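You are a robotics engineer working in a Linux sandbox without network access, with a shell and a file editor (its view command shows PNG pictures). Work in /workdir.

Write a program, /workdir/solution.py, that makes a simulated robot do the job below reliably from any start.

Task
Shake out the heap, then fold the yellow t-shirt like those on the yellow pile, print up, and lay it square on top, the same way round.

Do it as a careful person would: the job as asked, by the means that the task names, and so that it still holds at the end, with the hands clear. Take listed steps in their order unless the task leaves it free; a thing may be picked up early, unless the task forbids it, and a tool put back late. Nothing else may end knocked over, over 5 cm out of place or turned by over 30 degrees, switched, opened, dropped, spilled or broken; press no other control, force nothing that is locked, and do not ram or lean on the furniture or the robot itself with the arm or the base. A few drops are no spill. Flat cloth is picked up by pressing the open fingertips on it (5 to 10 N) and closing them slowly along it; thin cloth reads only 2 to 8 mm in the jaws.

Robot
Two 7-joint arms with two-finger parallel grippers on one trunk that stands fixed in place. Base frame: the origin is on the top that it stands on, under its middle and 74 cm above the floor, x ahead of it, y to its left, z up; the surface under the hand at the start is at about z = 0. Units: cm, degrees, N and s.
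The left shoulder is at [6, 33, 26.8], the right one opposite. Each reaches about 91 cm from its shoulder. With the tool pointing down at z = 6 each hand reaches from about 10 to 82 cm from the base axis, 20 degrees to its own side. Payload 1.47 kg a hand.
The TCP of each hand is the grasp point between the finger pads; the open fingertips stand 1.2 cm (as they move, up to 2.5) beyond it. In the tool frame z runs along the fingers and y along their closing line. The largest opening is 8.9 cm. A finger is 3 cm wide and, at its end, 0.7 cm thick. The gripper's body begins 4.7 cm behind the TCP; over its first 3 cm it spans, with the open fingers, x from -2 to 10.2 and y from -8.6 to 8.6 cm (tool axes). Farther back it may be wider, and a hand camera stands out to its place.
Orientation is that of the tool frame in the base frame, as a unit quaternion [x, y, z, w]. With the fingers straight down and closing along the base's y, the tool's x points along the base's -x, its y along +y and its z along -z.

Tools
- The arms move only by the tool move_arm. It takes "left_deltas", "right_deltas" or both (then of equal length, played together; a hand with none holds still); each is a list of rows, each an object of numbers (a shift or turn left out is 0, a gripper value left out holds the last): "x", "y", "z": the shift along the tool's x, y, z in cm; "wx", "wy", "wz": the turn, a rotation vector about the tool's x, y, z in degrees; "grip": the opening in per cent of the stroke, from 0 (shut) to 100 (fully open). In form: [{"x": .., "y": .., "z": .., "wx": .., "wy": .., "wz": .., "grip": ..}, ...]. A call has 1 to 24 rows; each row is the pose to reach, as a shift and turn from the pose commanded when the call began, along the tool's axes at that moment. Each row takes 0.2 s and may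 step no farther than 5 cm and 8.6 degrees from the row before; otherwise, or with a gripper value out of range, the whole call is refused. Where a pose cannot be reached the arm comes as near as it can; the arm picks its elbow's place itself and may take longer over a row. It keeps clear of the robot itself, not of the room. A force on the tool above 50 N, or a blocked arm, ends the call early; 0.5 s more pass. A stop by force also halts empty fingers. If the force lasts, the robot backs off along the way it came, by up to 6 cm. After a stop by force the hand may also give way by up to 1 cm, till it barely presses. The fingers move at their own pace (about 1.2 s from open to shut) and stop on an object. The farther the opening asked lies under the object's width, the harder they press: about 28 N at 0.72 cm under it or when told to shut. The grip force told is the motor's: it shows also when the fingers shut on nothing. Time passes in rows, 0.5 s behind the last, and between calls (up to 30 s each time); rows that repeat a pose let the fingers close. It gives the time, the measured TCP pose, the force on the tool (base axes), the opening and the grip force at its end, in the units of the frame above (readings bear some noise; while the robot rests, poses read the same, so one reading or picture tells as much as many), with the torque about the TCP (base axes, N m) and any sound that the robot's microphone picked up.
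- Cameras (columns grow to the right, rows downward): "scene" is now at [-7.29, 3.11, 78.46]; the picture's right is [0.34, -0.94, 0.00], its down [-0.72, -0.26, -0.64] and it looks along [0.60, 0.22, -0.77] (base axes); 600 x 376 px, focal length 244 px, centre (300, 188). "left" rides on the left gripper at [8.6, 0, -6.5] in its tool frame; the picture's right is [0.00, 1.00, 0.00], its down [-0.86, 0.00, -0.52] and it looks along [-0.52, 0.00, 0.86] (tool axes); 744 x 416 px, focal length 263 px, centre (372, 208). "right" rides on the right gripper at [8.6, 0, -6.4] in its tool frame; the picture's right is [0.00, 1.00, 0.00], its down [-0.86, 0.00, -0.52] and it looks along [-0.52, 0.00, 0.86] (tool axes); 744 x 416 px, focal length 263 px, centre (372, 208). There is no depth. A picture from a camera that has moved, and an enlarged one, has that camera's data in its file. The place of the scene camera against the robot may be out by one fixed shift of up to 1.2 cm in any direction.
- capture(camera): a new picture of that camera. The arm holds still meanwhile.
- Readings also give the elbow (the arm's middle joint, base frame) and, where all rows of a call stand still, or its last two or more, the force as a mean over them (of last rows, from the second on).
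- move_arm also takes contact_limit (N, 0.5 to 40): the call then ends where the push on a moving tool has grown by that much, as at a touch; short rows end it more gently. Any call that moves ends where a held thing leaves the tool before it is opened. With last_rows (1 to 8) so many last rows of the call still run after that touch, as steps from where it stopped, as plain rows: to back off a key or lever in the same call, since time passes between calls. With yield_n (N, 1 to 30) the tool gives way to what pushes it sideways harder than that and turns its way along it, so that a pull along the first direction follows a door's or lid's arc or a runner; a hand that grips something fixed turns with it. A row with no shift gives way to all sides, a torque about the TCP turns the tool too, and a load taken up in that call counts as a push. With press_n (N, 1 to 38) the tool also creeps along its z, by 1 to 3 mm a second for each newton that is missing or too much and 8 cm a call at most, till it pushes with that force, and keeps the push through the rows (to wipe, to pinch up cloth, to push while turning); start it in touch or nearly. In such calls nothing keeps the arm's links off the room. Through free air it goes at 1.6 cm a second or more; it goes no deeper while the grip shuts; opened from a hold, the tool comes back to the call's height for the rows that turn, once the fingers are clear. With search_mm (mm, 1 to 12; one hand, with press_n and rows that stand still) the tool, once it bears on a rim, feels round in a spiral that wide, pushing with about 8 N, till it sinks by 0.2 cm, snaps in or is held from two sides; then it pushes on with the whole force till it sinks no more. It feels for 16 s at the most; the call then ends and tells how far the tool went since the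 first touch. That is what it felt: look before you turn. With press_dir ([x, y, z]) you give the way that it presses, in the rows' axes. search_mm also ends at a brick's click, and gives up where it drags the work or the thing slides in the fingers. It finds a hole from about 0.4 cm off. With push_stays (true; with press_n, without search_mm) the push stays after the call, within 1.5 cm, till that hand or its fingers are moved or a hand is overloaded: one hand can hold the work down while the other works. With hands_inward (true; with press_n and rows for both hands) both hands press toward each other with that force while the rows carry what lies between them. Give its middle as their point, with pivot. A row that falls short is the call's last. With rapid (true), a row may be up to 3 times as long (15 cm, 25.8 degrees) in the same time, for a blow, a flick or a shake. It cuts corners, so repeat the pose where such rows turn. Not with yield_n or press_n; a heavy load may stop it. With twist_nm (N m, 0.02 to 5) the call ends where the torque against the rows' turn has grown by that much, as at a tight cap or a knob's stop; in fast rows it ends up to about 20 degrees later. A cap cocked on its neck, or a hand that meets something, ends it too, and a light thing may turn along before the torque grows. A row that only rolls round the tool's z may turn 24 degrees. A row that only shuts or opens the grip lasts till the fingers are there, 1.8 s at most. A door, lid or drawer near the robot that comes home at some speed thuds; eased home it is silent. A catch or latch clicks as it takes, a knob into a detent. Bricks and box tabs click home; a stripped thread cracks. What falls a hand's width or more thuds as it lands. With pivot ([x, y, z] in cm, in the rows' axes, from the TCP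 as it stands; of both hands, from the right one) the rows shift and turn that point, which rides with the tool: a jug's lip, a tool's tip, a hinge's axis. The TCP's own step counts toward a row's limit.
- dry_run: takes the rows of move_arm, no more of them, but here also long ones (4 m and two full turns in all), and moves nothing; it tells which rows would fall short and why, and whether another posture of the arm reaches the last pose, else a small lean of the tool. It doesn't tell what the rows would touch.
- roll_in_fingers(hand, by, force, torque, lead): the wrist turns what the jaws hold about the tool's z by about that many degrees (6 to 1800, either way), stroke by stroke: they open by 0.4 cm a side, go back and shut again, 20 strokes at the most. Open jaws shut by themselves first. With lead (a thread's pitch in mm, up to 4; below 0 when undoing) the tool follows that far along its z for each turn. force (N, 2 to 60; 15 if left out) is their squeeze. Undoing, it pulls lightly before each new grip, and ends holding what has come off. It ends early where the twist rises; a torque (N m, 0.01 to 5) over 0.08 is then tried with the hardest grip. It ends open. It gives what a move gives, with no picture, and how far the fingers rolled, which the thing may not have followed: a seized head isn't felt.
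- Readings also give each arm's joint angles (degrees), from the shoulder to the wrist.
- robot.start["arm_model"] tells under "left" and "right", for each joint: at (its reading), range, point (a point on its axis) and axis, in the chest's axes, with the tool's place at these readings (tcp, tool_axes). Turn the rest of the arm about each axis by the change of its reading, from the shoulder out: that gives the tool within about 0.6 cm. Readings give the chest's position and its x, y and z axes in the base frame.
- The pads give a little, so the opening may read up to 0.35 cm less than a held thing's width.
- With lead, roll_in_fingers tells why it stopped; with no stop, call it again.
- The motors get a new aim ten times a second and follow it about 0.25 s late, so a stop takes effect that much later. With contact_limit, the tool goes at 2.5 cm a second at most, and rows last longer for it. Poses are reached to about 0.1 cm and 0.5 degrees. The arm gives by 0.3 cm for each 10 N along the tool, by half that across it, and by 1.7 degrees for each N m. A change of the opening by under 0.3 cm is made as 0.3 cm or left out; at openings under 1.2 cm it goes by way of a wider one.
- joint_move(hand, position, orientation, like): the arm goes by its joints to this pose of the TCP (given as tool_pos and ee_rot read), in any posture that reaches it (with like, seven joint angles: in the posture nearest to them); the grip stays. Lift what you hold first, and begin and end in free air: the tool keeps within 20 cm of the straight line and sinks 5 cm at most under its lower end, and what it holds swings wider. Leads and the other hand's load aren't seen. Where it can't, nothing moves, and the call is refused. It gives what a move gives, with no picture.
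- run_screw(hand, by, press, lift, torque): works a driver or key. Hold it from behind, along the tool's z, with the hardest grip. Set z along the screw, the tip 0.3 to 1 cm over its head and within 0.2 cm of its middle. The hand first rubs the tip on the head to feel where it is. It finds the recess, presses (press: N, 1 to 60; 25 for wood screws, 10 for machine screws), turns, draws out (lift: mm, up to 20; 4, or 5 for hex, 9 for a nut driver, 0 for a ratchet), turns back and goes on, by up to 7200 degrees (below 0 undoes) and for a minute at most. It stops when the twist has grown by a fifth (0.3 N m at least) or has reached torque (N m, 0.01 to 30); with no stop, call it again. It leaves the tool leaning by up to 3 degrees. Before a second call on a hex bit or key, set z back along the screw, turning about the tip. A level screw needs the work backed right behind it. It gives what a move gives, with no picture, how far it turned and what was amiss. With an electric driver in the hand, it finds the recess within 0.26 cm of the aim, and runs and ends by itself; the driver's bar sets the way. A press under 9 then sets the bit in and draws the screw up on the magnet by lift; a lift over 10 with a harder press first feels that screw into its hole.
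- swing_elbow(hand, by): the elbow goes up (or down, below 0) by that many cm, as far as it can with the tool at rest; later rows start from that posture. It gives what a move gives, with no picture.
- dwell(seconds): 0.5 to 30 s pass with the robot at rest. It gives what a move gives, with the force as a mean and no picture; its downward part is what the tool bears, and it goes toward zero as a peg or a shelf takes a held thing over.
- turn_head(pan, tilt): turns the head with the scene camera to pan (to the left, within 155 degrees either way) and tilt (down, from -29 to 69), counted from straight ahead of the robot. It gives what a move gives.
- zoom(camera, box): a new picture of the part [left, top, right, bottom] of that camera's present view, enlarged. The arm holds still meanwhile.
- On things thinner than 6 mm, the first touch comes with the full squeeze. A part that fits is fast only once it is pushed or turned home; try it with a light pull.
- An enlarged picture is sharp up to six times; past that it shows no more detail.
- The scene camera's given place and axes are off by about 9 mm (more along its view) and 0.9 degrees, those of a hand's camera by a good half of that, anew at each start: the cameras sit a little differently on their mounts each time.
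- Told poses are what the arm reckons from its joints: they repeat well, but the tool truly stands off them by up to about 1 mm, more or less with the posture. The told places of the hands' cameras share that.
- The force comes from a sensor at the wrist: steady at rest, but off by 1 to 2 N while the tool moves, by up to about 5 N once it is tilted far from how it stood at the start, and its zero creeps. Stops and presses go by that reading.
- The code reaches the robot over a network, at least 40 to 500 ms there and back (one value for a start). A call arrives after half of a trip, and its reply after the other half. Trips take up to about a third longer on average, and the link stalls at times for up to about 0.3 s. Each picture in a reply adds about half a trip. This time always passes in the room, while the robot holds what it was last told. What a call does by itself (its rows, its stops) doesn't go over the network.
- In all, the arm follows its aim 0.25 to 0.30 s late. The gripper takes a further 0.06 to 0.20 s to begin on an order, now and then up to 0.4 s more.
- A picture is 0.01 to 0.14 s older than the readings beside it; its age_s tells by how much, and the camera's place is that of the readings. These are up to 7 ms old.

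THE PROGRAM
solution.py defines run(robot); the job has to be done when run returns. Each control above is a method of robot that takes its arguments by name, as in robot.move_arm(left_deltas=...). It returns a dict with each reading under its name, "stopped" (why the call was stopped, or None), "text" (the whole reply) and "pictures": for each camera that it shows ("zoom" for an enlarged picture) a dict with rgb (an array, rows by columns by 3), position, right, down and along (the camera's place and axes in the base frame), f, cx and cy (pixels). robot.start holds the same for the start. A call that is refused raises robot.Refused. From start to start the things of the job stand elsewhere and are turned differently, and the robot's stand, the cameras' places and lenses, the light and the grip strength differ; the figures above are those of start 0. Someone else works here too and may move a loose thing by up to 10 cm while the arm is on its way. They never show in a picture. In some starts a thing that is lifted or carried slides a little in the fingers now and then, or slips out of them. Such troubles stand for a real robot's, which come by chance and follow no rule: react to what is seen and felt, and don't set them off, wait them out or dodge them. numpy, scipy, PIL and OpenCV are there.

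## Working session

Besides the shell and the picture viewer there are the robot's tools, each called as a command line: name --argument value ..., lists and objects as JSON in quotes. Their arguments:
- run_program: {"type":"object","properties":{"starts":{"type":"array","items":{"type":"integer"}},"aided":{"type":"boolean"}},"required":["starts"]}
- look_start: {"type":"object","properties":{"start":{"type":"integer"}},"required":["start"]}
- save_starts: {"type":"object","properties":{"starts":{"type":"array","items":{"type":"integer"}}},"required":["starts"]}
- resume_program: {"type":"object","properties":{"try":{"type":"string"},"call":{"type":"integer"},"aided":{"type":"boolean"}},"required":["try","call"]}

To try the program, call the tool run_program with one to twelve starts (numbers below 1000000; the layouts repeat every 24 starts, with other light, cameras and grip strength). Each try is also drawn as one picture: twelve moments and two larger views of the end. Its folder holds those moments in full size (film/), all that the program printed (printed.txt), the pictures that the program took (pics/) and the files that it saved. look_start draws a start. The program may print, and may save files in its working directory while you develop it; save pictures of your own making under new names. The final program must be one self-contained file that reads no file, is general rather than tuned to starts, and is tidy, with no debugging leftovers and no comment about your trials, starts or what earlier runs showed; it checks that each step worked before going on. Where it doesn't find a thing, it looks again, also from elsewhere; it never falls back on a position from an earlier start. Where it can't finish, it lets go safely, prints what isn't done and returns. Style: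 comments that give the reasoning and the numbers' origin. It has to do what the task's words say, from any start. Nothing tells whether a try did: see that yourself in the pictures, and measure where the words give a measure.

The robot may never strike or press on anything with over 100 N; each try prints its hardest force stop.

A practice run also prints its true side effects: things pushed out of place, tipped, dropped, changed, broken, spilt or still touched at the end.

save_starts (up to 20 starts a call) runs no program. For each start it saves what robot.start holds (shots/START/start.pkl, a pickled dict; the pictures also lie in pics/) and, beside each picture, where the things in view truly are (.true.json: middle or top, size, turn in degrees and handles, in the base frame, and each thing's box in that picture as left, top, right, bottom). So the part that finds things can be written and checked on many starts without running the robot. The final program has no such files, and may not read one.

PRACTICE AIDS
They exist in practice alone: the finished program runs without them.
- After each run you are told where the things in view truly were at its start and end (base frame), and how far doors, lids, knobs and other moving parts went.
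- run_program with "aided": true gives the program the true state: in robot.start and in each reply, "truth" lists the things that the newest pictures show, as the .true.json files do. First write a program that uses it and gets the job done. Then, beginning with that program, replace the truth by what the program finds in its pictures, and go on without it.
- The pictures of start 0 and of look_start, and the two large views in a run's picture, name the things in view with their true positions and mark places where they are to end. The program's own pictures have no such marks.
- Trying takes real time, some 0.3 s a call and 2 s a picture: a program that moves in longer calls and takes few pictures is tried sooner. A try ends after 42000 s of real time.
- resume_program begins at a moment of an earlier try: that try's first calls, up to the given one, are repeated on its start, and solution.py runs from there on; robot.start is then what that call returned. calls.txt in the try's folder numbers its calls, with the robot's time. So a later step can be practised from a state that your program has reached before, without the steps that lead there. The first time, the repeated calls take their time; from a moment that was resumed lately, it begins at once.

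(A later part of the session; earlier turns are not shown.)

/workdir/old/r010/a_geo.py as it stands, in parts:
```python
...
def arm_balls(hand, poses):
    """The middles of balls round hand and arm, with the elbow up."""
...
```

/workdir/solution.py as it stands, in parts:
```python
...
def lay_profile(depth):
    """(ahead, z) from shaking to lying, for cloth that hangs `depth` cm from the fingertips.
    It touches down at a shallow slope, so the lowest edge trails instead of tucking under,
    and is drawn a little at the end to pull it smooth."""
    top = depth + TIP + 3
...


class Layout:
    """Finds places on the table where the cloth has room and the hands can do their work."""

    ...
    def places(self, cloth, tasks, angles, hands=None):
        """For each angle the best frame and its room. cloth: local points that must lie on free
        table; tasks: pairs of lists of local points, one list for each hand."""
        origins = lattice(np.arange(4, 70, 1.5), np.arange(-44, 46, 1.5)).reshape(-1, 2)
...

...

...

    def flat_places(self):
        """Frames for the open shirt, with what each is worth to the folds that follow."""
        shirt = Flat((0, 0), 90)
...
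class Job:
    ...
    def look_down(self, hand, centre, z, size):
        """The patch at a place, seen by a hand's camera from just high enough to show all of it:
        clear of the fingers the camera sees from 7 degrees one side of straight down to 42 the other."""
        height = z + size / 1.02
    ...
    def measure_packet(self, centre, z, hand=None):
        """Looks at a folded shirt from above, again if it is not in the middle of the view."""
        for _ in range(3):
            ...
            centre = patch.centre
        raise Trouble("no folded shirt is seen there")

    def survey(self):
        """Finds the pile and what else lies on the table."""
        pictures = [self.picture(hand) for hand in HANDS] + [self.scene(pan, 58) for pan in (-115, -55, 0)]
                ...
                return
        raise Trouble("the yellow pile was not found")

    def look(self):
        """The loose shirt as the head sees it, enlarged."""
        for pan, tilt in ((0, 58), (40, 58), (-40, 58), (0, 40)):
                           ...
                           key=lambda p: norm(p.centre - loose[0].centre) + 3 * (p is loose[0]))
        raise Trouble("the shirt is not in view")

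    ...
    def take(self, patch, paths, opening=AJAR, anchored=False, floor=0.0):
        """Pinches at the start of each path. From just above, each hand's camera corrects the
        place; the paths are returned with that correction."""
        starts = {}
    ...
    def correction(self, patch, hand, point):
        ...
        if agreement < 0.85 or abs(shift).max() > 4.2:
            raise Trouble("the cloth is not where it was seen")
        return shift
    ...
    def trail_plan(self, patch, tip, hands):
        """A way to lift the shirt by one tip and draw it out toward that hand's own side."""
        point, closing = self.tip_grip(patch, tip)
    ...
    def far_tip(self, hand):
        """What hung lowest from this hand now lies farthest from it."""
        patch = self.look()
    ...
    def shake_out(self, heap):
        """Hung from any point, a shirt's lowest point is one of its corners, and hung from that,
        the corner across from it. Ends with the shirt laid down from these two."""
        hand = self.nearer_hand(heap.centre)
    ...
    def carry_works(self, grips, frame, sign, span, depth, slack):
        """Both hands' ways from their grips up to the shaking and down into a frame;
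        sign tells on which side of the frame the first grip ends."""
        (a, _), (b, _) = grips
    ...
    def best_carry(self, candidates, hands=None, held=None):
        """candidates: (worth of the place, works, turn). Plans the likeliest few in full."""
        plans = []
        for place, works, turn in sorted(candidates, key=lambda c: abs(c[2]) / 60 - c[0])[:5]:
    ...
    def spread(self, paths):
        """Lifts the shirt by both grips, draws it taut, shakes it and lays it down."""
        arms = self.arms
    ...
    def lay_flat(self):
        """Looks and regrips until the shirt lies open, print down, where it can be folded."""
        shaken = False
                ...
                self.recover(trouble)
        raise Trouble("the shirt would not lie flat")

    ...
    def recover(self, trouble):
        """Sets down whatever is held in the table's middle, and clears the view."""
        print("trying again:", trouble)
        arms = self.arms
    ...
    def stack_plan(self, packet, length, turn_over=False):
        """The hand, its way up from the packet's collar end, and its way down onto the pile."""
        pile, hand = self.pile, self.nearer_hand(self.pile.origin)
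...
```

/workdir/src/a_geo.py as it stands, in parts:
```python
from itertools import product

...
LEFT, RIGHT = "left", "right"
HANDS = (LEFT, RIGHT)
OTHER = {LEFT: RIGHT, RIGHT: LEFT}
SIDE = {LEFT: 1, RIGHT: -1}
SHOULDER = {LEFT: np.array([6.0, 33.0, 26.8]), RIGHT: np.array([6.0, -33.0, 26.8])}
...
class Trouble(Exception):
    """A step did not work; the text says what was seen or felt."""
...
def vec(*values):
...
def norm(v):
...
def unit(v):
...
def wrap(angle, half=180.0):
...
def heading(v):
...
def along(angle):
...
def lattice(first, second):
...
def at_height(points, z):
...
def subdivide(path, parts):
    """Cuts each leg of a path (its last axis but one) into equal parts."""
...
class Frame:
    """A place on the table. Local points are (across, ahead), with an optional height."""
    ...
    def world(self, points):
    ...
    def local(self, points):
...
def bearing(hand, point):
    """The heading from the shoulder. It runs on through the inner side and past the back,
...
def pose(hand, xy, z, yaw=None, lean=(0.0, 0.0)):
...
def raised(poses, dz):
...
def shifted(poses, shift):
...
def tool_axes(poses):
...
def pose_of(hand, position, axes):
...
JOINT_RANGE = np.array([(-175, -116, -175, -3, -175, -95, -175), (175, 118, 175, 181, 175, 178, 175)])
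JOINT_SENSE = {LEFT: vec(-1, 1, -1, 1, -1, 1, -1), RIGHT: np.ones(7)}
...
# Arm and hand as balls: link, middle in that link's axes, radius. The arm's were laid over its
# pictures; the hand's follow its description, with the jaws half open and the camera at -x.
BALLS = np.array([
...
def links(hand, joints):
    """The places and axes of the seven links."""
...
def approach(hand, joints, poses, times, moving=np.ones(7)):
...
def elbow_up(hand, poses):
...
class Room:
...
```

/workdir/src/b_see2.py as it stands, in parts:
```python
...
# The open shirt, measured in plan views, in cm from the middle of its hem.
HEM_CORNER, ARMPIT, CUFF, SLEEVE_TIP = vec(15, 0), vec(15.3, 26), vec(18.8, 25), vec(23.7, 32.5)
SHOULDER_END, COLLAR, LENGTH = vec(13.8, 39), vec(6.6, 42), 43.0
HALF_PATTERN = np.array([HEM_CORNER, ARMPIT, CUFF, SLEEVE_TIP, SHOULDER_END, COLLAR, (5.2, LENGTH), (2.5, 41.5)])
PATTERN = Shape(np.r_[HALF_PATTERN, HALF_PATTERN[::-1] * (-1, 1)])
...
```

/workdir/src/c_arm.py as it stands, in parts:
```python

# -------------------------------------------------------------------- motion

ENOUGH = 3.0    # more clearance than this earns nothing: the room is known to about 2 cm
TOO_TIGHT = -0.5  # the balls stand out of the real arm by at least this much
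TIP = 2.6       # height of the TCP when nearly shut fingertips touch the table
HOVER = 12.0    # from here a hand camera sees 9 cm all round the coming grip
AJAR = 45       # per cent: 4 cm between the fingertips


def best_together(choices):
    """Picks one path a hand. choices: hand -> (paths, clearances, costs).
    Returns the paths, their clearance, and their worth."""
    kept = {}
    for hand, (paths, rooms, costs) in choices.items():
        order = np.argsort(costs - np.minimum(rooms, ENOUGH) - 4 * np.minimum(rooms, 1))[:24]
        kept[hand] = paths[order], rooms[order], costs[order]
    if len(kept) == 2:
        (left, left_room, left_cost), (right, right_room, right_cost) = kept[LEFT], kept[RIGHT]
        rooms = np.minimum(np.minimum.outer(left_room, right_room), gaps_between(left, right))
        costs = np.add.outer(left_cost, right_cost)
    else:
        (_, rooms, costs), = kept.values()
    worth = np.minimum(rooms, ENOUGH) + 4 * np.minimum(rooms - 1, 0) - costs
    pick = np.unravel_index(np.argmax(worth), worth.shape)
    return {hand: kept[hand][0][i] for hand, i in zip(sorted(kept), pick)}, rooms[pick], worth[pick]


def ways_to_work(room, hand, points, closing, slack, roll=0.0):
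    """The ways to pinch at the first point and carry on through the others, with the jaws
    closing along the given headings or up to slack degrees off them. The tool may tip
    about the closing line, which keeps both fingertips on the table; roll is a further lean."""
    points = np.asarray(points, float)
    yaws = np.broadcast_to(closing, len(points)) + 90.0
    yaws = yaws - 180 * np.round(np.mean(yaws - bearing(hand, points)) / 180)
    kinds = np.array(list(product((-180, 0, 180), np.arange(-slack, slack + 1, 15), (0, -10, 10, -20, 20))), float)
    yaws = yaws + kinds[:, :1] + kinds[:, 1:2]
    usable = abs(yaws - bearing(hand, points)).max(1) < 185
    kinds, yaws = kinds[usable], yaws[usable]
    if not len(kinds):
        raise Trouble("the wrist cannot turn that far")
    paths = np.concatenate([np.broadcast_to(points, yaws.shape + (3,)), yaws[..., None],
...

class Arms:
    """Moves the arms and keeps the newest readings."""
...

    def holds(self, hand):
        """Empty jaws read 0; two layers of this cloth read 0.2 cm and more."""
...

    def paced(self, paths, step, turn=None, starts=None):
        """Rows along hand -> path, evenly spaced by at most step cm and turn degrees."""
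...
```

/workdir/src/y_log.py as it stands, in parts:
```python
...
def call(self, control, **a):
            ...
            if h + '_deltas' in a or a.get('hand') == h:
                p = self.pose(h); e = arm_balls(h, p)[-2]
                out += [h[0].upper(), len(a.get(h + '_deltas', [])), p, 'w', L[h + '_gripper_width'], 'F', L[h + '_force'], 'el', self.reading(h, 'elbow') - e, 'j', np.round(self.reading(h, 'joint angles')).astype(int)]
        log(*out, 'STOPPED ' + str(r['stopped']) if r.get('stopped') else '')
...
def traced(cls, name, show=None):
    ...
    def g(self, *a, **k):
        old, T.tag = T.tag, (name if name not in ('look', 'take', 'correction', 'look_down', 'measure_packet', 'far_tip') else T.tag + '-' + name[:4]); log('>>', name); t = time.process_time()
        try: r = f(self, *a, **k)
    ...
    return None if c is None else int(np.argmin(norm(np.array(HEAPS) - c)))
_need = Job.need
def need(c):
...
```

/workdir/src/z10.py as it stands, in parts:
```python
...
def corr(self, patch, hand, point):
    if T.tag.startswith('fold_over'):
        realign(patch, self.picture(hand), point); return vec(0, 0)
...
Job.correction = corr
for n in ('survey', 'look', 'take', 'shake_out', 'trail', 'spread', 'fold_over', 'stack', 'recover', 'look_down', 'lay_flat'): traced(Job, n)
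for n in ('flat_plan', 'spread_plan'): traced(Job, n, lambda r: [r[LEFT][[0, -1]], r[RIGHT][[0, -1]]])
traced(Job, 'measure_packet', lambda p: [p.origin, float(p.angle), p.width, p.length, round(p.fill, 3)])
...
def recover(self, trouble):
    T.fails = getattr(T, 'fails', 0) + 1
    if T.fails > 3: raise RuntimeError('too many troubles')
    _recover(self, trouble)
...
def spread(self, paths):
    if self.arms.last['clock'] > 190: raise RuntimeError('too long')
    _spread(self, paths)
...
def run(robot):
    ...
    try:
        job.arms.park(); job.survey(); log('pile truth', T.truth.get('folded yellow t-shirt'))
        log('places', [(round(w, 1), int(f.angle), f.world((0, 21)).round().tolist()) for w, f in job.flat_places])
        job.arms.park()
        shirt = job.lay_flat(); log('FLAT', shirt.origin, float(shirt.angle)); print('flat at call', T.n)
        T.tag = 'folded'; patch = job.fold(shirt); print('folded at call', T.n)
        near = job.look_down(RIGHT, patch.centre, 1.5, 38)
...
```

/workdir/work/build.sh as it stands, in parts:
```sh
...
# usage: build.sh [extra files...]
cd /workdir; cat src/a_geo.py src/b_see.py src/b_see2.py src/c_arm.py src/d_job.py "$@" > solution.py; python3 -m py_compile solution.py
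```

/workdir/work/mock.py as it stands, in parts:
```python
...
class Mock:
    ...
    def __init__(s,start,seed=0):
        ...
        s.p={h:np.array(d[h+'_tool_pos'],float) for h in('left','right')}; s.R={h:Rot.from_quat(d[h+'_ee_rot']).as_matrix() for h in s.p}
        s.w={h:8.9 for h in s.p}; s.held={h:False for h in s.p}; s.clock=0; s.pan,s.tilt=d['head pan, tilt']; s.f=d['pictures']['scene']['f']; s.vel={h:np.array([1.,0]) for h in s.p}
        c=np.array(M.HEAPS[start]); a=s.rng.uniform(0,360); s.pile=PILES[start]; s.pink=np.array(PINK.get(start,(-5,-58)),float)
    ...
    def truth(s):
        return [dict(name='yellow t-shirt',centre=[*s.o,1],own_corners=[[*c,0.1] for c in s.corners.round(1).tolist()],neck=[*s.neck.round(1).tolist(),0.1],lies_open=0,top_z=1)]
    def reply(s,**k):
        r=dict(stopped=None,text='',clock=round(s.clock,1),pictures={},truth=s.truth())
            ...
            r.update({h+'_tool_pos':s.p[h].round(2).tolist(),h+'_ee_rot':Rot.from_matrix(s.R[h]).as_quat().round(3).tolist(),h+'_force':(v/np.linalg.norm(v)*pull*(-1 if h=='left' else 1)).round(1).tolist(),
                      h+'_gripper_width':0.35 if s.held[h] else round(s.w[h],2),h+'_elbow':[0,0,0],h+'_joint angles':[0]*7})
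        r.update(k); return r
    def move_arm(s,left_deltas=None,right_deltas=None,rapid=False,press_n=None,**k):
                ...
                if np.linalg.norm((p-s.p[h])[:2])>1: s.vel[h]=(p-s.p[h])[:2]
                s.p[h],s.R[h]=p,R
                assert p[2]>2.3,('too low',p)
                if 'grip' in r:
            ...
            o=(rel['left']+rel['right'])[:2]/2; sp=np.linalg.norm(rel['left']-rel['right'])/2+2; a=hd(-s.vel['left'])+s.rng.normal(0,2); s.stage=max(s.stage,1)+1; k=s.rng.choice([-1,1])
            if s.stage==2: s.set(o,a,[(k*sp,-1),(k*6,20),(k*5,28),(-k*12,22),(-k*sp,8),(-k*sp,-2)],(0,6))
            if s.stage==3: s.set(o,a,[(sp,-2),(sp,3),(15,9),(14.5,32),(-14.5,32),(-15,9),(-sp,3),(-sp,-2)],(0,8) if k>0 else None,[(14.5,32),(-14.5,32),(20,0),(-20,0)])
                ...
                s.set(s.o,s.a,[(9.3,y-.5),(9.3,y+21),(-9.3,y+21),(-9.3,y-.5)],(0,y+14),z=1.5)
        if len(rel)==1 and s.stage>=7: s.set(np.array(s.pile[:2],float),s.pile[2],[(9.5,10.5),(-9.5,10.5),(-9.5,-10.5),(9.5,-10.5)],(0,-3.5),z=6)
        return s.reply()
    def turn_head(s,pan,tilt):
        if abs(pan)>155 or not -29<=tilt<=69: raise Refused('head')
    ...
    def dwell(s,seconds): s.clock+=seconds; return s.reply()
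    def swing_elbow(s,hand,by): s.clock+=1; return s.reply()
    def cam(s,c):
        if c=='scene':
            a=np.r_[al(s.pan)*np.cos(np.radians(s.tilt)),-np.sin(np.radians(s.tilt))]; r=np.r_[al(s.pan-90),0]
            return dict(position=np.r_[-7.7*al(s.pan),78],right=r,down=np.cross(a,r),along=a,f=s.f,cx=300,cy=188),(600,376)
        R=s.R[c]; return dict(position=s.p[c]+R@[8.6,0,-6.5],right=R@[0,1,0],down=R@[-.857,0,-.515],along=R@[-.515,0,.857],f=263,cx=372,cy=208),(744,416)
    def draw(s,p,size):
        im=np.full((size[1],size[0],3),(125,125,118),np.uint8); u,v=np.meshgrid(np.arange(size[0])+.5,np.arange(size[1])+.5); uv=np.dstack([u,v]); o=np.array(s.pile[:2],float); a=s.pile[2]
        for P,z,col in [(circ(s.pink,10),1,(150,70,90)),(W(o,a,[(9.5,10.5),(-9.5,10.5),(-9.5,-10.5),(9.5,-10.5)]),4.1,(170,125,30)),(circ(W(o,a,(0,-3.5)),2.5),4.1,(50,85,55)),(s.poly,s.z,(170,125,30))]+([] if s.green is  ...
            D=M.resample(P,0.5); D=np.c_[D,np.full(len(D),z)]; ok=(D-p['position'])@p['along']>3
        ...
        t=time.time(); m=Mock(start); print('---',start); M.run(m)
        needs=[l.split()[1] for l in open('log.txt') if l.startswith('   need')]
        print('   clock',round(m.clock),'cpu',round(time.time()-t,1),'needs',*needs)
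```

View /workdir/work/a.png

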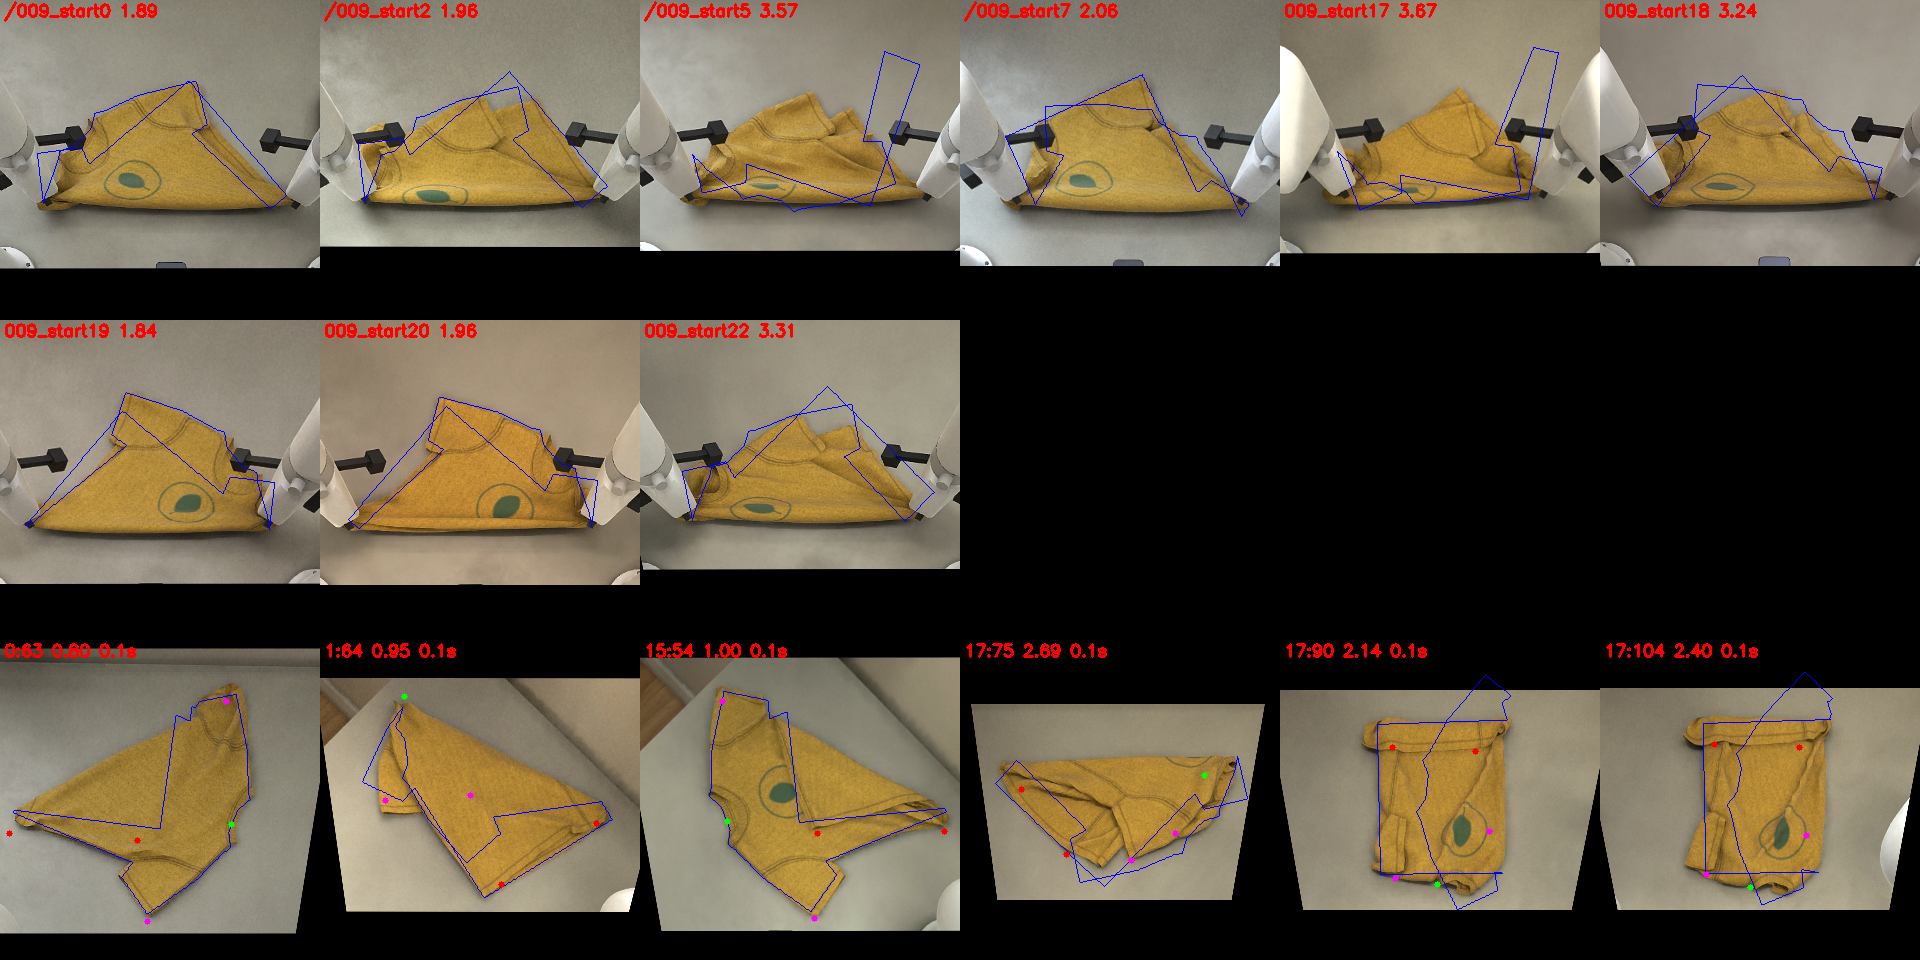

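```bash
cd /workdir; python3 - <<'E'
s=open('src/b_see2.py').read()
s+='''
    def doubled(self, point):
        """Whether the other side of the crease lies on or under a point of the pattern."""
        across = self.crease.world(self.crease.local(self.world(point)) * (1, -1))
        return PATTERN.outside(self.local(across)) < 0

    def corner(self, point):
        """Where a corner of the pattern is seen, in the frame."""
        rim = self.patch.outline[norm(self.patch.outline - self.placed(point)) < 4.5]
        if not len(rim):
            raise Trouble("a corner of the shirt is hidden")
        return self.local(rim[np.argmin(self.patch.inward(rim)[1])])

    def strays(self):
        """How far the rim strays from the open pattern: on the body, and on the sleeves."""
        own, seen = PATTERN.outline, self.local(self.patch.outline)
        points = np.r_[own, seen]
        gaps = abs(np.r_[self.patch.outside(self.world(own)), PATTERN.outside(seen)])
        sleeve = (abs(points[:, 0]) > SHOULDER_END[0]) & (points[:, 1] > CUFF[1] - 4)
        return gaps[~sleeve].max(), gaps[sleeve].max()

    def shows_print(self):
        green = self.patch.printed()
        return np.sum(norm(green - self.placed(PRINT_MIDDLE)) < 8) > 20
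'''
s=s.replace('''HEM_CORNER, ARMPIT, CUFF, SLEEVE_TIP = vec(15, 0), vec(15.3, 26), vec(18.8, 25), vec(23.7, 32.5)
SHOULDER_END, COLLAR, LENGTH = vec(13.8, 39), vec(6.6, 42), 43.0
HALF_PATTERN = np.array([HEM_CORNER, ARMPIT, CUFF, SLEEVE_TIP, SHOULDER_END, COLLAR, (5.2, LENGTH), (2.5, 41.5)])''',
'''HEM_CORNER, ARMPIT, CUFF, SLEEVE_TIP = vec(15.3, 0), vec(15.6, 26.4), vec(19.2, 25.3), vec(24.2, 33)
SHOULDER_END, COLLAR, LENGTH, PRINT_MIDDLE = vec(14, 39.7), vec(6.6, 42.7), 43.7, vec(0, 29)
HALF_PATTERN = np.array([HEM_CORNER, ARMPIT, CUFF, SLEEVE_TIP, SHOULDER_END, COLLAR, (5.2, LENGTH), (2.5, 42.2)])''')
open('src/b_see2.py','w').write(s)

s=open('src/c_arm.py').read()
head='''

# -------------------------------------------------------------------- motion

ENOUGH = 3.0    # more clearance than this earns nothing: the room is known to about 2 cm
TOO_TIGHT = -0.5  # the balls stand out of the real arm by about this much
TIP = 2.6       # height of the TCP when nearly shut fingertips touch the table
HOVER = 12.0    # from here a hand camera sees 9 cm all round the coming grip
AJAR = 45       # per cent: 4 cm between the fingertips
STROKE = 0.089  # cm of opening for each per cent

Ways = namedtuple("Ways", "paths joints rooms costs")
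Plan = namedtuple("Plan", "worth room paths")


def merit(clearance):
    return np.minimum(clearance, ENOUGH) + 4 * np.minimum(clearance - 1, 0)


def need(clearance):
    if clearance < TOO_TIGHT:
        raise Trouble("there is no room for the arms there")


def standing(joints):
    return Ways(np.zeros((1, 1, 6)), joints[None, None], vec(99), vec(0))


def best_together(choices):
    """Picks one way for each hand, out of hand -> Ways, so that the arms also keep apart."""
    left, right = (Ways(*(field[np.argsort(ways.costs - merit(ways.rooms))[:20]] for field in ways))
                   for ways in (choices[LEFT], choices[RIGHT]))
    # The robot guards its arms against each other, so a near miss there counts for less.
    rooms = np.minimum(np.minimum.outer(left.rooms, right.rooms), gaps_between(left.joints, right.joints) + 0.5)
    worths = merit(rooms) - np.add.outer(left.costs, right.costs)
    i, j = np.unravel_index(np.argmax(worths), worths.shape)
    return Plan(worths[i, j], rooms[i, j], {LEFT: left.paths[i], RIGHT: right.paths[j]})


def ways_to_work(room, hand, points, closing, slack, roll=0.0, holding=None):
    """The ways to pinch at the first point and carry on through the others, with the jaws
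    closing along the given headings or up to slack degrees off them. The tool may tip
    about the closing line, which keeps both fingertips on the table; roll is a further lean.
    holding is the pose and the joints of a hand that has its grip already."""
    points = np.asarray(points, float)
    yaws = np.broadcast_to(closing, len(points)) + 90.0
    yaws = yaws - 180 * np.round(np.mean(yaws - bearing(hand, points)) / 180)
    kinds = np.array(list(product((-180, 0, 180), np.arange(-slack, slack + 1, 15), (0, -10, 10, -20, 20))), float)
    yaws = yaws + kinds[:, :1] + kinds[:, 1:2]
    winding = abs(yaws - bearing(hand, points)).max(1)
    kinds, yaws = (a[winding <= max(180, winding.min())] for a in (kinds, yaws))
    paths = np.concatenate([np.broadcast_to(points, yaws.shape + (3,)), yaws[..., None],
                            kinds[:, 2, None, None] * along(yaws) + roll], -1)
    paths[:, 1:] = within_reach(hand, paths[:, 1:])
    costs = abs(kinds[:, 1]) / 50 + (kinds[:, 2] / 14) ** 2
    start, joints = raised(paths[:, :1], HOVER - TIP), None
    if holding:
        start[:], joints = holding
        paths[:, :1] = start
        costs = costs + abs(paths[:, 1, 3] - start[:, 0, 3]) / 60
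    fine = np.concatenate([start, subdivide(paths, 3)], 1)
    joints = joints_along(hand, fine, joints)
    return Ways(paths, joints, room.clearance(hand, fine, joints).min(-1), costs)


def plan_pair(room, works):
    """Shares two works (arguments of ways_to_work) out to the hands."""
    return max((best_together({hand: ways_to_work(room, hand, *work) for hand, work in zip(order, works)})
                for order in (HANDS, HANDS[::-1])), key=lambda plan: plan.worth)


def paths_between(hand, start, goal):
    """Paths through free air: straight or round the shoulder, level or over a rise."""
    t = np.linspace(0, 1, 17)[:, None]
    swell = np.minimum(1, 4 * np.minimum(t, 1 - t))[:, 0]
    straight = start + t * (goal - start)
    ends, centre = np.array([start, goal]), SHOULDER[hand][:2]
    angles = np.interp(t[:, 0], (0, 1), bearing(hand, ends))
    radii = np.interp(t[:, 0], (0, 1), norm(ends[:, :2] - centre))
    paths = []
    rounds = [(None, 0), (0, 0), (15, -15), (17, -12), (19, -8), (20, 0), (22, 0), (24, 0), (28, 0), (36, 0)]
    for (radius, lean), rise in product(rounds, (0, 22, 32, 42, 50)):
        path = straight.copy()
        if radius is not None:
            path[:, :2] = centre + along(angles) * (radii + swell * (radius - radii) * (radius > 0))[:, None]
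            path[:, 4:] += along(angles) * (lean * swell)[:, None]
        path[:, 2] += swell * np.maximum(rise - path[:, 2], 0)
        paths.append(path)
    paths = np.array(paths)
    paths[:, 1:-1] = within_reach(hand, paths[:, 1:-1])
    return paths


'''
s=head+s[s.index('class Arms'):]
s=s.replace('''    def holds(self, hand):''','''    def joints(self, hand):
        return self.reading(hand, "joint angles") * JOINT_SENSE[hand]

    def holds(self, hand):''')
s=s[:s.index('    def paced')]+'''    def paced(self, paths, step, turn=None):
        """Rows along hand -> path, evenly spaced by at most step cm and turn degrees."""
        turn = turn or (7.5 if step < 4.7 else 22.0)
        fine, effort = {}, 1e-6
        for hand, path in paths.items():
            fine[hand] = subdivide(np.vstack([self.pose(hand), path]), 6)
            turns = Rotation.from_matrix(tool_axes(fine[hand]))
            effort = np.max(np.broadcast_arrays(effort, norm(np.diff(fine[hand][:, :3], axis=0)) / step,
                                                np.degrees((turns[:-1].inv() * turns[1:]).magnitude()) / turn), 0)
        spent = np.r_[0, np.cumsum(effort)]
        marks = np.linspace(0, spent[-1], int(np.ceil(spent[-1])) + 1)[1:]
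        return {hand: np.stack([np.interp(marks, spent, c) for c in path.T], -1) for hand, path in fine.items()}

    def foresee(self, hand, paths, load=()):
        """What paths that begin at the present pose would bring. An arm that stands too tight
        already may still move, so long as that gets no worse."""
        joints = joints_along(hand, paths, self.joints(hand))
        rooms = self.room.clearance(hand, paths, joints, load)
        lengths = norm(np.diff(paths[..., :3], axis=1)).sum(1)
        return Ways(paths, joints, rooms[:, 1:].min(-1) - np.minimum(rooms[:, 0], 0), lengths / 40)

    def raise_elbow(self, hand, tolerance=7.0):
        """The elbow wanders sideways as the wrist turns; the plans count on it being up."""
        elbow = links(hand, elbow_up(hand, self.pose(hand)))[0][3]
        if norm(elbow - self.reading(hand, "elbow")) > tolerance:
            self.call("swing_elbow", hand=hand, by=30)

    def follow(self, paths, step=4.5, turn=None, grips=None, exact=2.0):
        tracks = self.paced(paths, step, turn)
        for hand, track in tracks.items():
            path = subdivide(np.vstack([self.pose(hand), track]), 2)[None]
            if self.foresee(hand, path).rooms[0] < TOO_TIGHT:
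                self.raise_elbow(hand, 2.0)
                need(self.foresee(hand, path).rooms[0] + 0.5)
        self.play(tracks, grips)
        for hand, track in tracks.items():
            if norm(self.pose(hand)[:3] - track[-1, :3]) > exact:
                raise Trouble(f"the {hand} arm fell short")

    def route(self, goals, load):
        return best_together({hand: self.foresee(hand, paths_between(hand, self.pose(hand), goals[hand]), load)
                              if hand in goals else standing(self.joints(hand)) for hand in HANDS})

    def travel(self, goals, grip=None, load=()):
        """Takes one hand or both to their goals by the roomiest way, slower where it is tight.
        A tight way is gone in two legs, with the elbow raised between them."""
        plan = self.route(goals, load)
        if len(goals) == 2 and plan.room < 0.5:
            for hand in sorted(HANDS, key=lambda h: -self.route({h: goals[h]}, load).worth):
                self.travel({hand: goals[hand]}, grip, load)
            return
        for hand, goal in goals.items():
            if plan.room < 2 and abs(bearing(hand, goal) - bearing(hand, self.pose(hand))) > 100:
                self.travel({hand: self.stopover(hand, goal, load)}, grip, load)
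                plan = self.route(goals, load)
        need(plan.room)
        step, turn = (4.0, 12.0) if len(load) else (float(np.clip(3 * plan.room, 4.5, 10)), 20.0)
        self.follow({hand: plan.paths[hand][1:] for hand in goals}, step, turn, None if grip is None else dict.fromkeys(goals, grip))
        for hand in goals:
            self.raise_elbow(hand)

    def stopover(self, hand, goal, load):
        """The pose on the way to a goal from which an arm with its elbow up gets on best."""
        ways = self.foresee(hand, paths_between(hand, self.pose(hand), goal), load)
        options = []
        for k in (6, 8, 10):
            rooms = self.room.clearance(hand, ways.paths[:, 1:k + 1], ways.joints[:, 1:k + 1], load).min(-1)
            rest = ways.paths[:, k:]
            rooms = np.minimum(rooms, self.room.clearance(hand, rest, joints_along(hand, rest), load).min(-1))
            options += zip(merit(rooms) - ways.costs, rest[:, 0])
        return max(options, key=lambda option: option[0])[1]

    def rest_pose(self, hand):
        """Ahead of its shoulder and high, the arm hides nothing of the table's middle."""
        spots = np.array([pose(hand, SHOULDER[hand][:2] + 23 * along(-SIDE[hand] * a), 32) for a in (0, 10, 20, 30)])
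        return spots[np.argmax(np.minimum(self.room.clearance_at(hand, spots), ENOUGH + 1))]

    def park(self, hands=HANDS):
        goals = {hand: self.rest_pose(hand) for hand in hands}
        goals = {hand: goal for hand, goal in goals.items() if norm(goal[:3] - self.pose(hand)[:3]) > 1}
        if goals:
            self.travel(goals, AJAR)

    def pinch(self, grips, floor=0.0, draws=None):
        """Sets the open fingertips on the cloth at hand -> pose, presses with 7 N and shuts them.
        With draws (hand -> shift) the hand slides meanwhile, so that one finger stays put."""
        self.follow({h: [np.r_[p[:2], floor + TIP + z, p[3:]] for z in (3.5, 0.7)] for h, p in grips.items()}, 3.5)
        for _ in range(3):
            self.call("move_arm", press_n=7, **{hand + "_deltas": [{}] * 3 for hand in grips})
            if all(self.reading(hand, "force")[2] > 3 for hand in grips):
                break
        rows = {}
        for hand in grips:
            rows[hand + "_deltas"] = [{"grip": 0.0}]
            if draws:
                x, y, z = (np.r_[draws[hand], 0] @ self.axes(hand)).tolist()
                opening = self.reading(hand, "gripper_width") / STROKE
                rows[hand + "_deltas"] = [{"x": x * t, "y": y * t, "z": z * t, "grip": float(opening * (1 - u))}
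                                          for t, u in ((0.15, 0.25), (0.4, 0.5), (0.65, 0.75), (0.9, 1), (1, 1), (1, 1))]
        self.call("move_arm", press_n=7, **rows)

    def check_hold(self, hands):
        for hand in hands:
            if not self.holds(hand):
                raise Trouble(f"the {hand} hand holds no cloth")

    def let_go(self, hands, opening=AJAR):
        """Opens where the hands are, then draws them straight up out of the cloth."""
        rise = vec(0.1, 0.2, 0.3, 0.5, 2.0, 5.0, 9.0)
        self.play({h: self.pose(h) + np.outer(rise, vec(0, 0, 1, 0, 0, 0)) for h in hands}, dict.fromkeys(hands, opening))
'''
open('src/c_arm.py','w').write(s)
s=open('src/a_geo.py').read().replace('from itertools import product','from collections import namedtuple\nfrom itertools import product'); open('src/a_geo.py','w').write(s)
E
cat > src/d_job.py <<'E'


# ---------------------------------------------------------------------- the job

PILE_TOP = 4.1


class Style:
    grip_x, final_shakes = 12.5, 1
    opening, bite, anchored, roll, width, arch, spare = 45, 3.5, True, 0.0, 18.0, 0.7, 0.8
    half_from_neck, half_opening = False, 45
    carry_opening, overhang, carry_anchored, carry_fold_end = 65, 1.5, False, False


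def fold_work(frame, edge, target, opening, bite, roll, slack):
    """Takes a rim point over to a target, both given in a frame. The hand stays inside the half
    circle, so the cloth is never taut and what lies on the table is not dragged."""
    inward, crease = unit(target - edge), norm(target - edge) / 2
    half_jaw = opening * STROKE / 2
    start = edge + inward * (bite if Style.anchored else bite - half_jaw)
    end = target - inward * (bite + Style.spare) * (1 if Style.anchored else 0.5)
    t = np.radians([0, 35, 70, 110, 145, 180])[:, None]
    rise = max(Style.arch * (crease - bite / 2), 3.0)
    points = frame.world(np.c_[start + (end - start) * (1 - np.cos(t)) / 2, TIP + rise * np.sin(t) + 1.0 * t / np.pi])
    way = inward @ frame.axes
    return points, heading(way), slack, -way * roll * vec(0, 0.1, 0.4, 0.7, 1, 1)[:, None]


def side_fold(frame, hem, sleeve, crease):
    return [fold_work(frame, p, vec(2 * crease - p[0], p[1]), Style.opening, Style.bite, Style.roll, 15)
            for p in (hem + (0, 1.6), sleeve)]


def half_fold(frame, hem_sides, neck_sides, hem, neck):
    ends = [[vec(x + k * 2.2, y) for k, x in zip((1, -1), sides)] for sides, y in ((hem_sides, hem), (neck_sides, neck))]
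    if Style.half_from_neck:
        ends = [[p - (0, 1.5) for p in ends[1]], [p + (0, 1.0) for p in ends[0]]]
    else:
        ends[1] = [p - (0, 0.7) for p in ends[1]]
    return [fold_work(frame, a, b, Style.half_opening, Style.half_opening * STROKE - 0.5, 0.0, 30) for a, b in zip(*ends)]


def all_folds(frame):
    sides = vec(-1, 1) * Style.width / 2
    return [side_fold(frame, HEM_CORNER * (k, 1), SLEEVE_TIP * (k, 1), k * Style.width / 2) for k in (1, -1)] + [
        half_fold(frame, sides, sides, 0, LENGTH)]


def packet_of(shirt):
    if Style.half_from_neck:
        return Frame(shirt.world((0, LENGTH / 4)), shirt.angle + 180), LENGTH / 2, False
    return Frame(shirt.world((0, 3 * LENGTH / 4)), shirt.angle), LENGTH / 2, True


def lay_profile(depth):
    """(ahead, z) from shaking to lying, for cloth that hangs `depth` cm from the fingertips.
    It touches down at a shallow slope, so the lowest edge trails instead of tucking under,
    and is drawn a little at the end to pull it smooth."""
    top = depth + TIP + 3
    return np.array([[depth / 2, top + 10], [depth + 3, top], [depth - 5, top - 7], [3, TIP + 2.2], [0, TIP + 0.8]])


def top_point(x):
    """The point of the pattern's upper edge at x from the middle."""
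    return vec(x, np.interp(abs(x), *np.transpose([COLLAR, SHOULDER_END, SLEEVE_TIP])))


class Layout:
    """Finds places on the table where the cloth has room and the hands can do their work."""

    CELL = 3

    def __init__(self, room, things):
        self.room = room
        self.grid = lattice(np.arange(-18, 85, self.CELL), np.arange(-60, 62, self.CELL))
        self.free = np.minimum(room.free(self.grid), norm(self.grid[..., None, :] - things).min(-1) - 4)
        self.reach = {}
        for hand, high in product(HANDS, (False, True)):
            rooms = []
            for turn in (-100, 0, 100) if high else (-120, -60, 0, 60, 120):
                poses = np.concatenate([at_height(self.grid, 46.0 if high else TIP),
                                        bearing(hand, self.grid)[..., None] + turn, 0 * self.grid], -1)
                rooms.append(room.clearance_at(hand, within_reach(hand, poses) if high else poses))
            self.reach[hand, high] = np.maximum(np.max(rooms, 0), -10)

    def value(self, layer, points):
        cells = np.moveaxis((points[..., :2] - self.grid[0, 0]) / self.CELL, -1, 0)
        return ndimage.map_coordinates(layer, cells, order=1, cval=-20)

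    def places(self, cloth, tasks, angles, hands=HANDS):
        """For each angle the best frame and its room. cloth: local points that must lie on free
        table; tasks: pairs of lists of local points, one list for each hand."""
        origins = lattice(np.arange(4, 70, 1.5), np.arange(-44, 46, 1.5)).reshape(-1, 2)
        found = []
        for angle in angles:
            turned = Frame((0, 0), angle)

            def reached(hand, points):
                return np.min([self.value(self.reach[hand, p[2] > 25], origins + p[:2]) for p in turned.world(points)], 0)

            rooms = [self.value(self.free, origins + p) for p in turned.world(cloth)]
            for first, second in tasks:
                rooms.append(np.max([np.minimum(reached(h, first), reached(OTHER[h], second)) for h in hands], 0))
            # Of places that are all roomy enough, the one with the most room all round is taken.
            rooms = np.array(rooms)
            best = np.argmax(np.minimum(rooms.min(0), ENOUGH + 2) + 0.1 * np.minimum(rooms, 12).mean(0))
            found.append((rooms[:, best].min(), Frame(origins[best], angle)))
        return found

    def flat_places(self):
        """Frames for the open shirt, with what each is worth to the folds that follow."""
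        tasks = [[work[0][[0, -1]] for work in fold] for fold in all_folds(Frame((0, 0), 90))]
        tasks.append([[(k * 12, SHOULDER_END[1] - y, z) for y, z in lay_profile(SHOULDER_END[1])[[1, -1]]] for k in (1, -1)])
        found = []
        for clear, frame in self.places(PATTERN.outline[::20], tasks, np.arange(-180, 180, 15)):
            if clear > -1:
                worths = [plan_pair(self.room, fold).worth for fold in all_folds(frame)]
                found.append((min(merit(clear), *worths) + 0.3 * np.mean(worths), frame))
        return found


class Job:
    def __init__(self, robot):
        self.room = find_room(list(robot.start["pictures"].values()))
        self.arms = Arms(robot, self.room)
        self.head = None
        self.pile = self.layout = self.flat_places = None

    # ---- looking

    def picture(self, camera):
        return self.arms.call("capture", camera=camera)["pictures"][camera]

    def scene(self, pan, tilt):
        if self.head != (pan, tilt):
            self.arms.call("turn_head", pan=pan, tilt=tilt)
            self.head = pan, tilt
        return self.picture("scene")

    def look_down(self, hand, centre, z, size):
        """The patch at a place, seen by a hand's camera from just high enough to show all of it:
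        clear of the fingers the camera sees from 7 degrees one side of straight down to 42 the other."""
        height = z + size / 1.02
        views = np.array([pose(hand, centre + (0.39 * (height - z) - 8.6) * along(yaw), height - 6.5, yaw)
                          for yaw in np.arange(0, 360, 20)])
        views = np.r_[views, within_reach(hand, views)]
        worths = merit(self.room.clearance_at(hand, views)) - abs(views[:, 3] - bearing(hand, views)) / 200
        best = views[np.argsort(-worths)[:4]]
        self.arms.travel({hand: max(best, key=lambda view: self.arms.route({hand: view}, ()).worth)}, AJAR)
        seen = patches(self.picture(hand), self.room, z)
        return min(seen, key=lambda patch: norm(patch.centre - centre) - patch.area / 30, default=None)

    @staticmethod
    def nearer_hand(point):
        return min(HANDS, key=lambda hand: norm(point - SHOULDER[hand][:2]))

    def measure_packet(self, centre, z, hand=None):
        """Looks at a folded shirt from above, again if it is not in the middle of the view."""
        for _ in range(3):
            patch = self.look_down(hand or self.nearer_hand(centre), centre, z, 38)
            if patch is None:
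                break
            if not patch.cut and norm(patch.centre - centre) < 4:
                return Packet(patch)
            centre = patch.centre
        raise Trouble("no folded shirt is seen there")

    def survey(self):
        """Finds the pile and what else lies on the table."""
        pictures = [self.picture(hand) for hand in HANDS] + [self.scene(pan, 58) for pan in (-115, -55, 0)]
        things = [other_things(picture, self.room) for picture in pictures]
        seen = [patch for picture in pictures for patch in patches(picture, self.room, PILE_TOP)]
        for patch in sorted(seen, key=lambda p: -p.box()[3] - min(len(p.printed()), 200) / 1000):
            try:
                pile = self.measure_packet(patch.centre, PILE_TOP)
            except Trouble:
                continue
            if pile.fill > 0.9:
                things += [pile.patch.points[::23], pile.patch.outline[::6], other_things(pile.patch.picture, self.room)]
                self.pile, self.layout = pile, Layout(self.room, np.concatenate(things))
                self.flat_places = [(worth + 0.5 * self.stack_plan(*packet_of(frame))[0], frame)
                                    for worth, frame in self.layout.flat_places()]
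                return
        raise Trouble("the yellow pile was not found")

    def look(self):
        """The loose shirt as the head sees it, enlarged."""
        for pan, tilt in ((0, 58), (40, 58), (-40, 58), (0, 40)):
            picture = self.scene(pan, tilt)
            loose = [p for p in patches(picture, self.room, 0.5) if norm(p.centre - self.pile.origin) > 16]
            if loose and not loose[0].cut:
                pixels = project(picture, at_height(loose[0].outline, 0.5))
                box = np.r_[np.maximum(pixels.min(0) - 12, 0), np.minimum(pixels.max(0) + 12, picture["rgb"].shape[1::-1])]
                enlarged = self.arms.call("zoom", camera="scene", box=box.astype(int).tolist())["pictures"]["zoom"]
                return min(patches(enlarged, self.room, 0.5) + loose[:1],
                           key=lambda p: norm(p.centre - loose[0].centre) + 3 * (p is loose[0]))
        raise Trouble("the shirt is not in view")

    # ---- gripping

    def take(self, patch, paths, opening=AJAR, anchored=False, floor=0.0):
        """Pinches at the start of each path. From just above, each hand's camera corrects the
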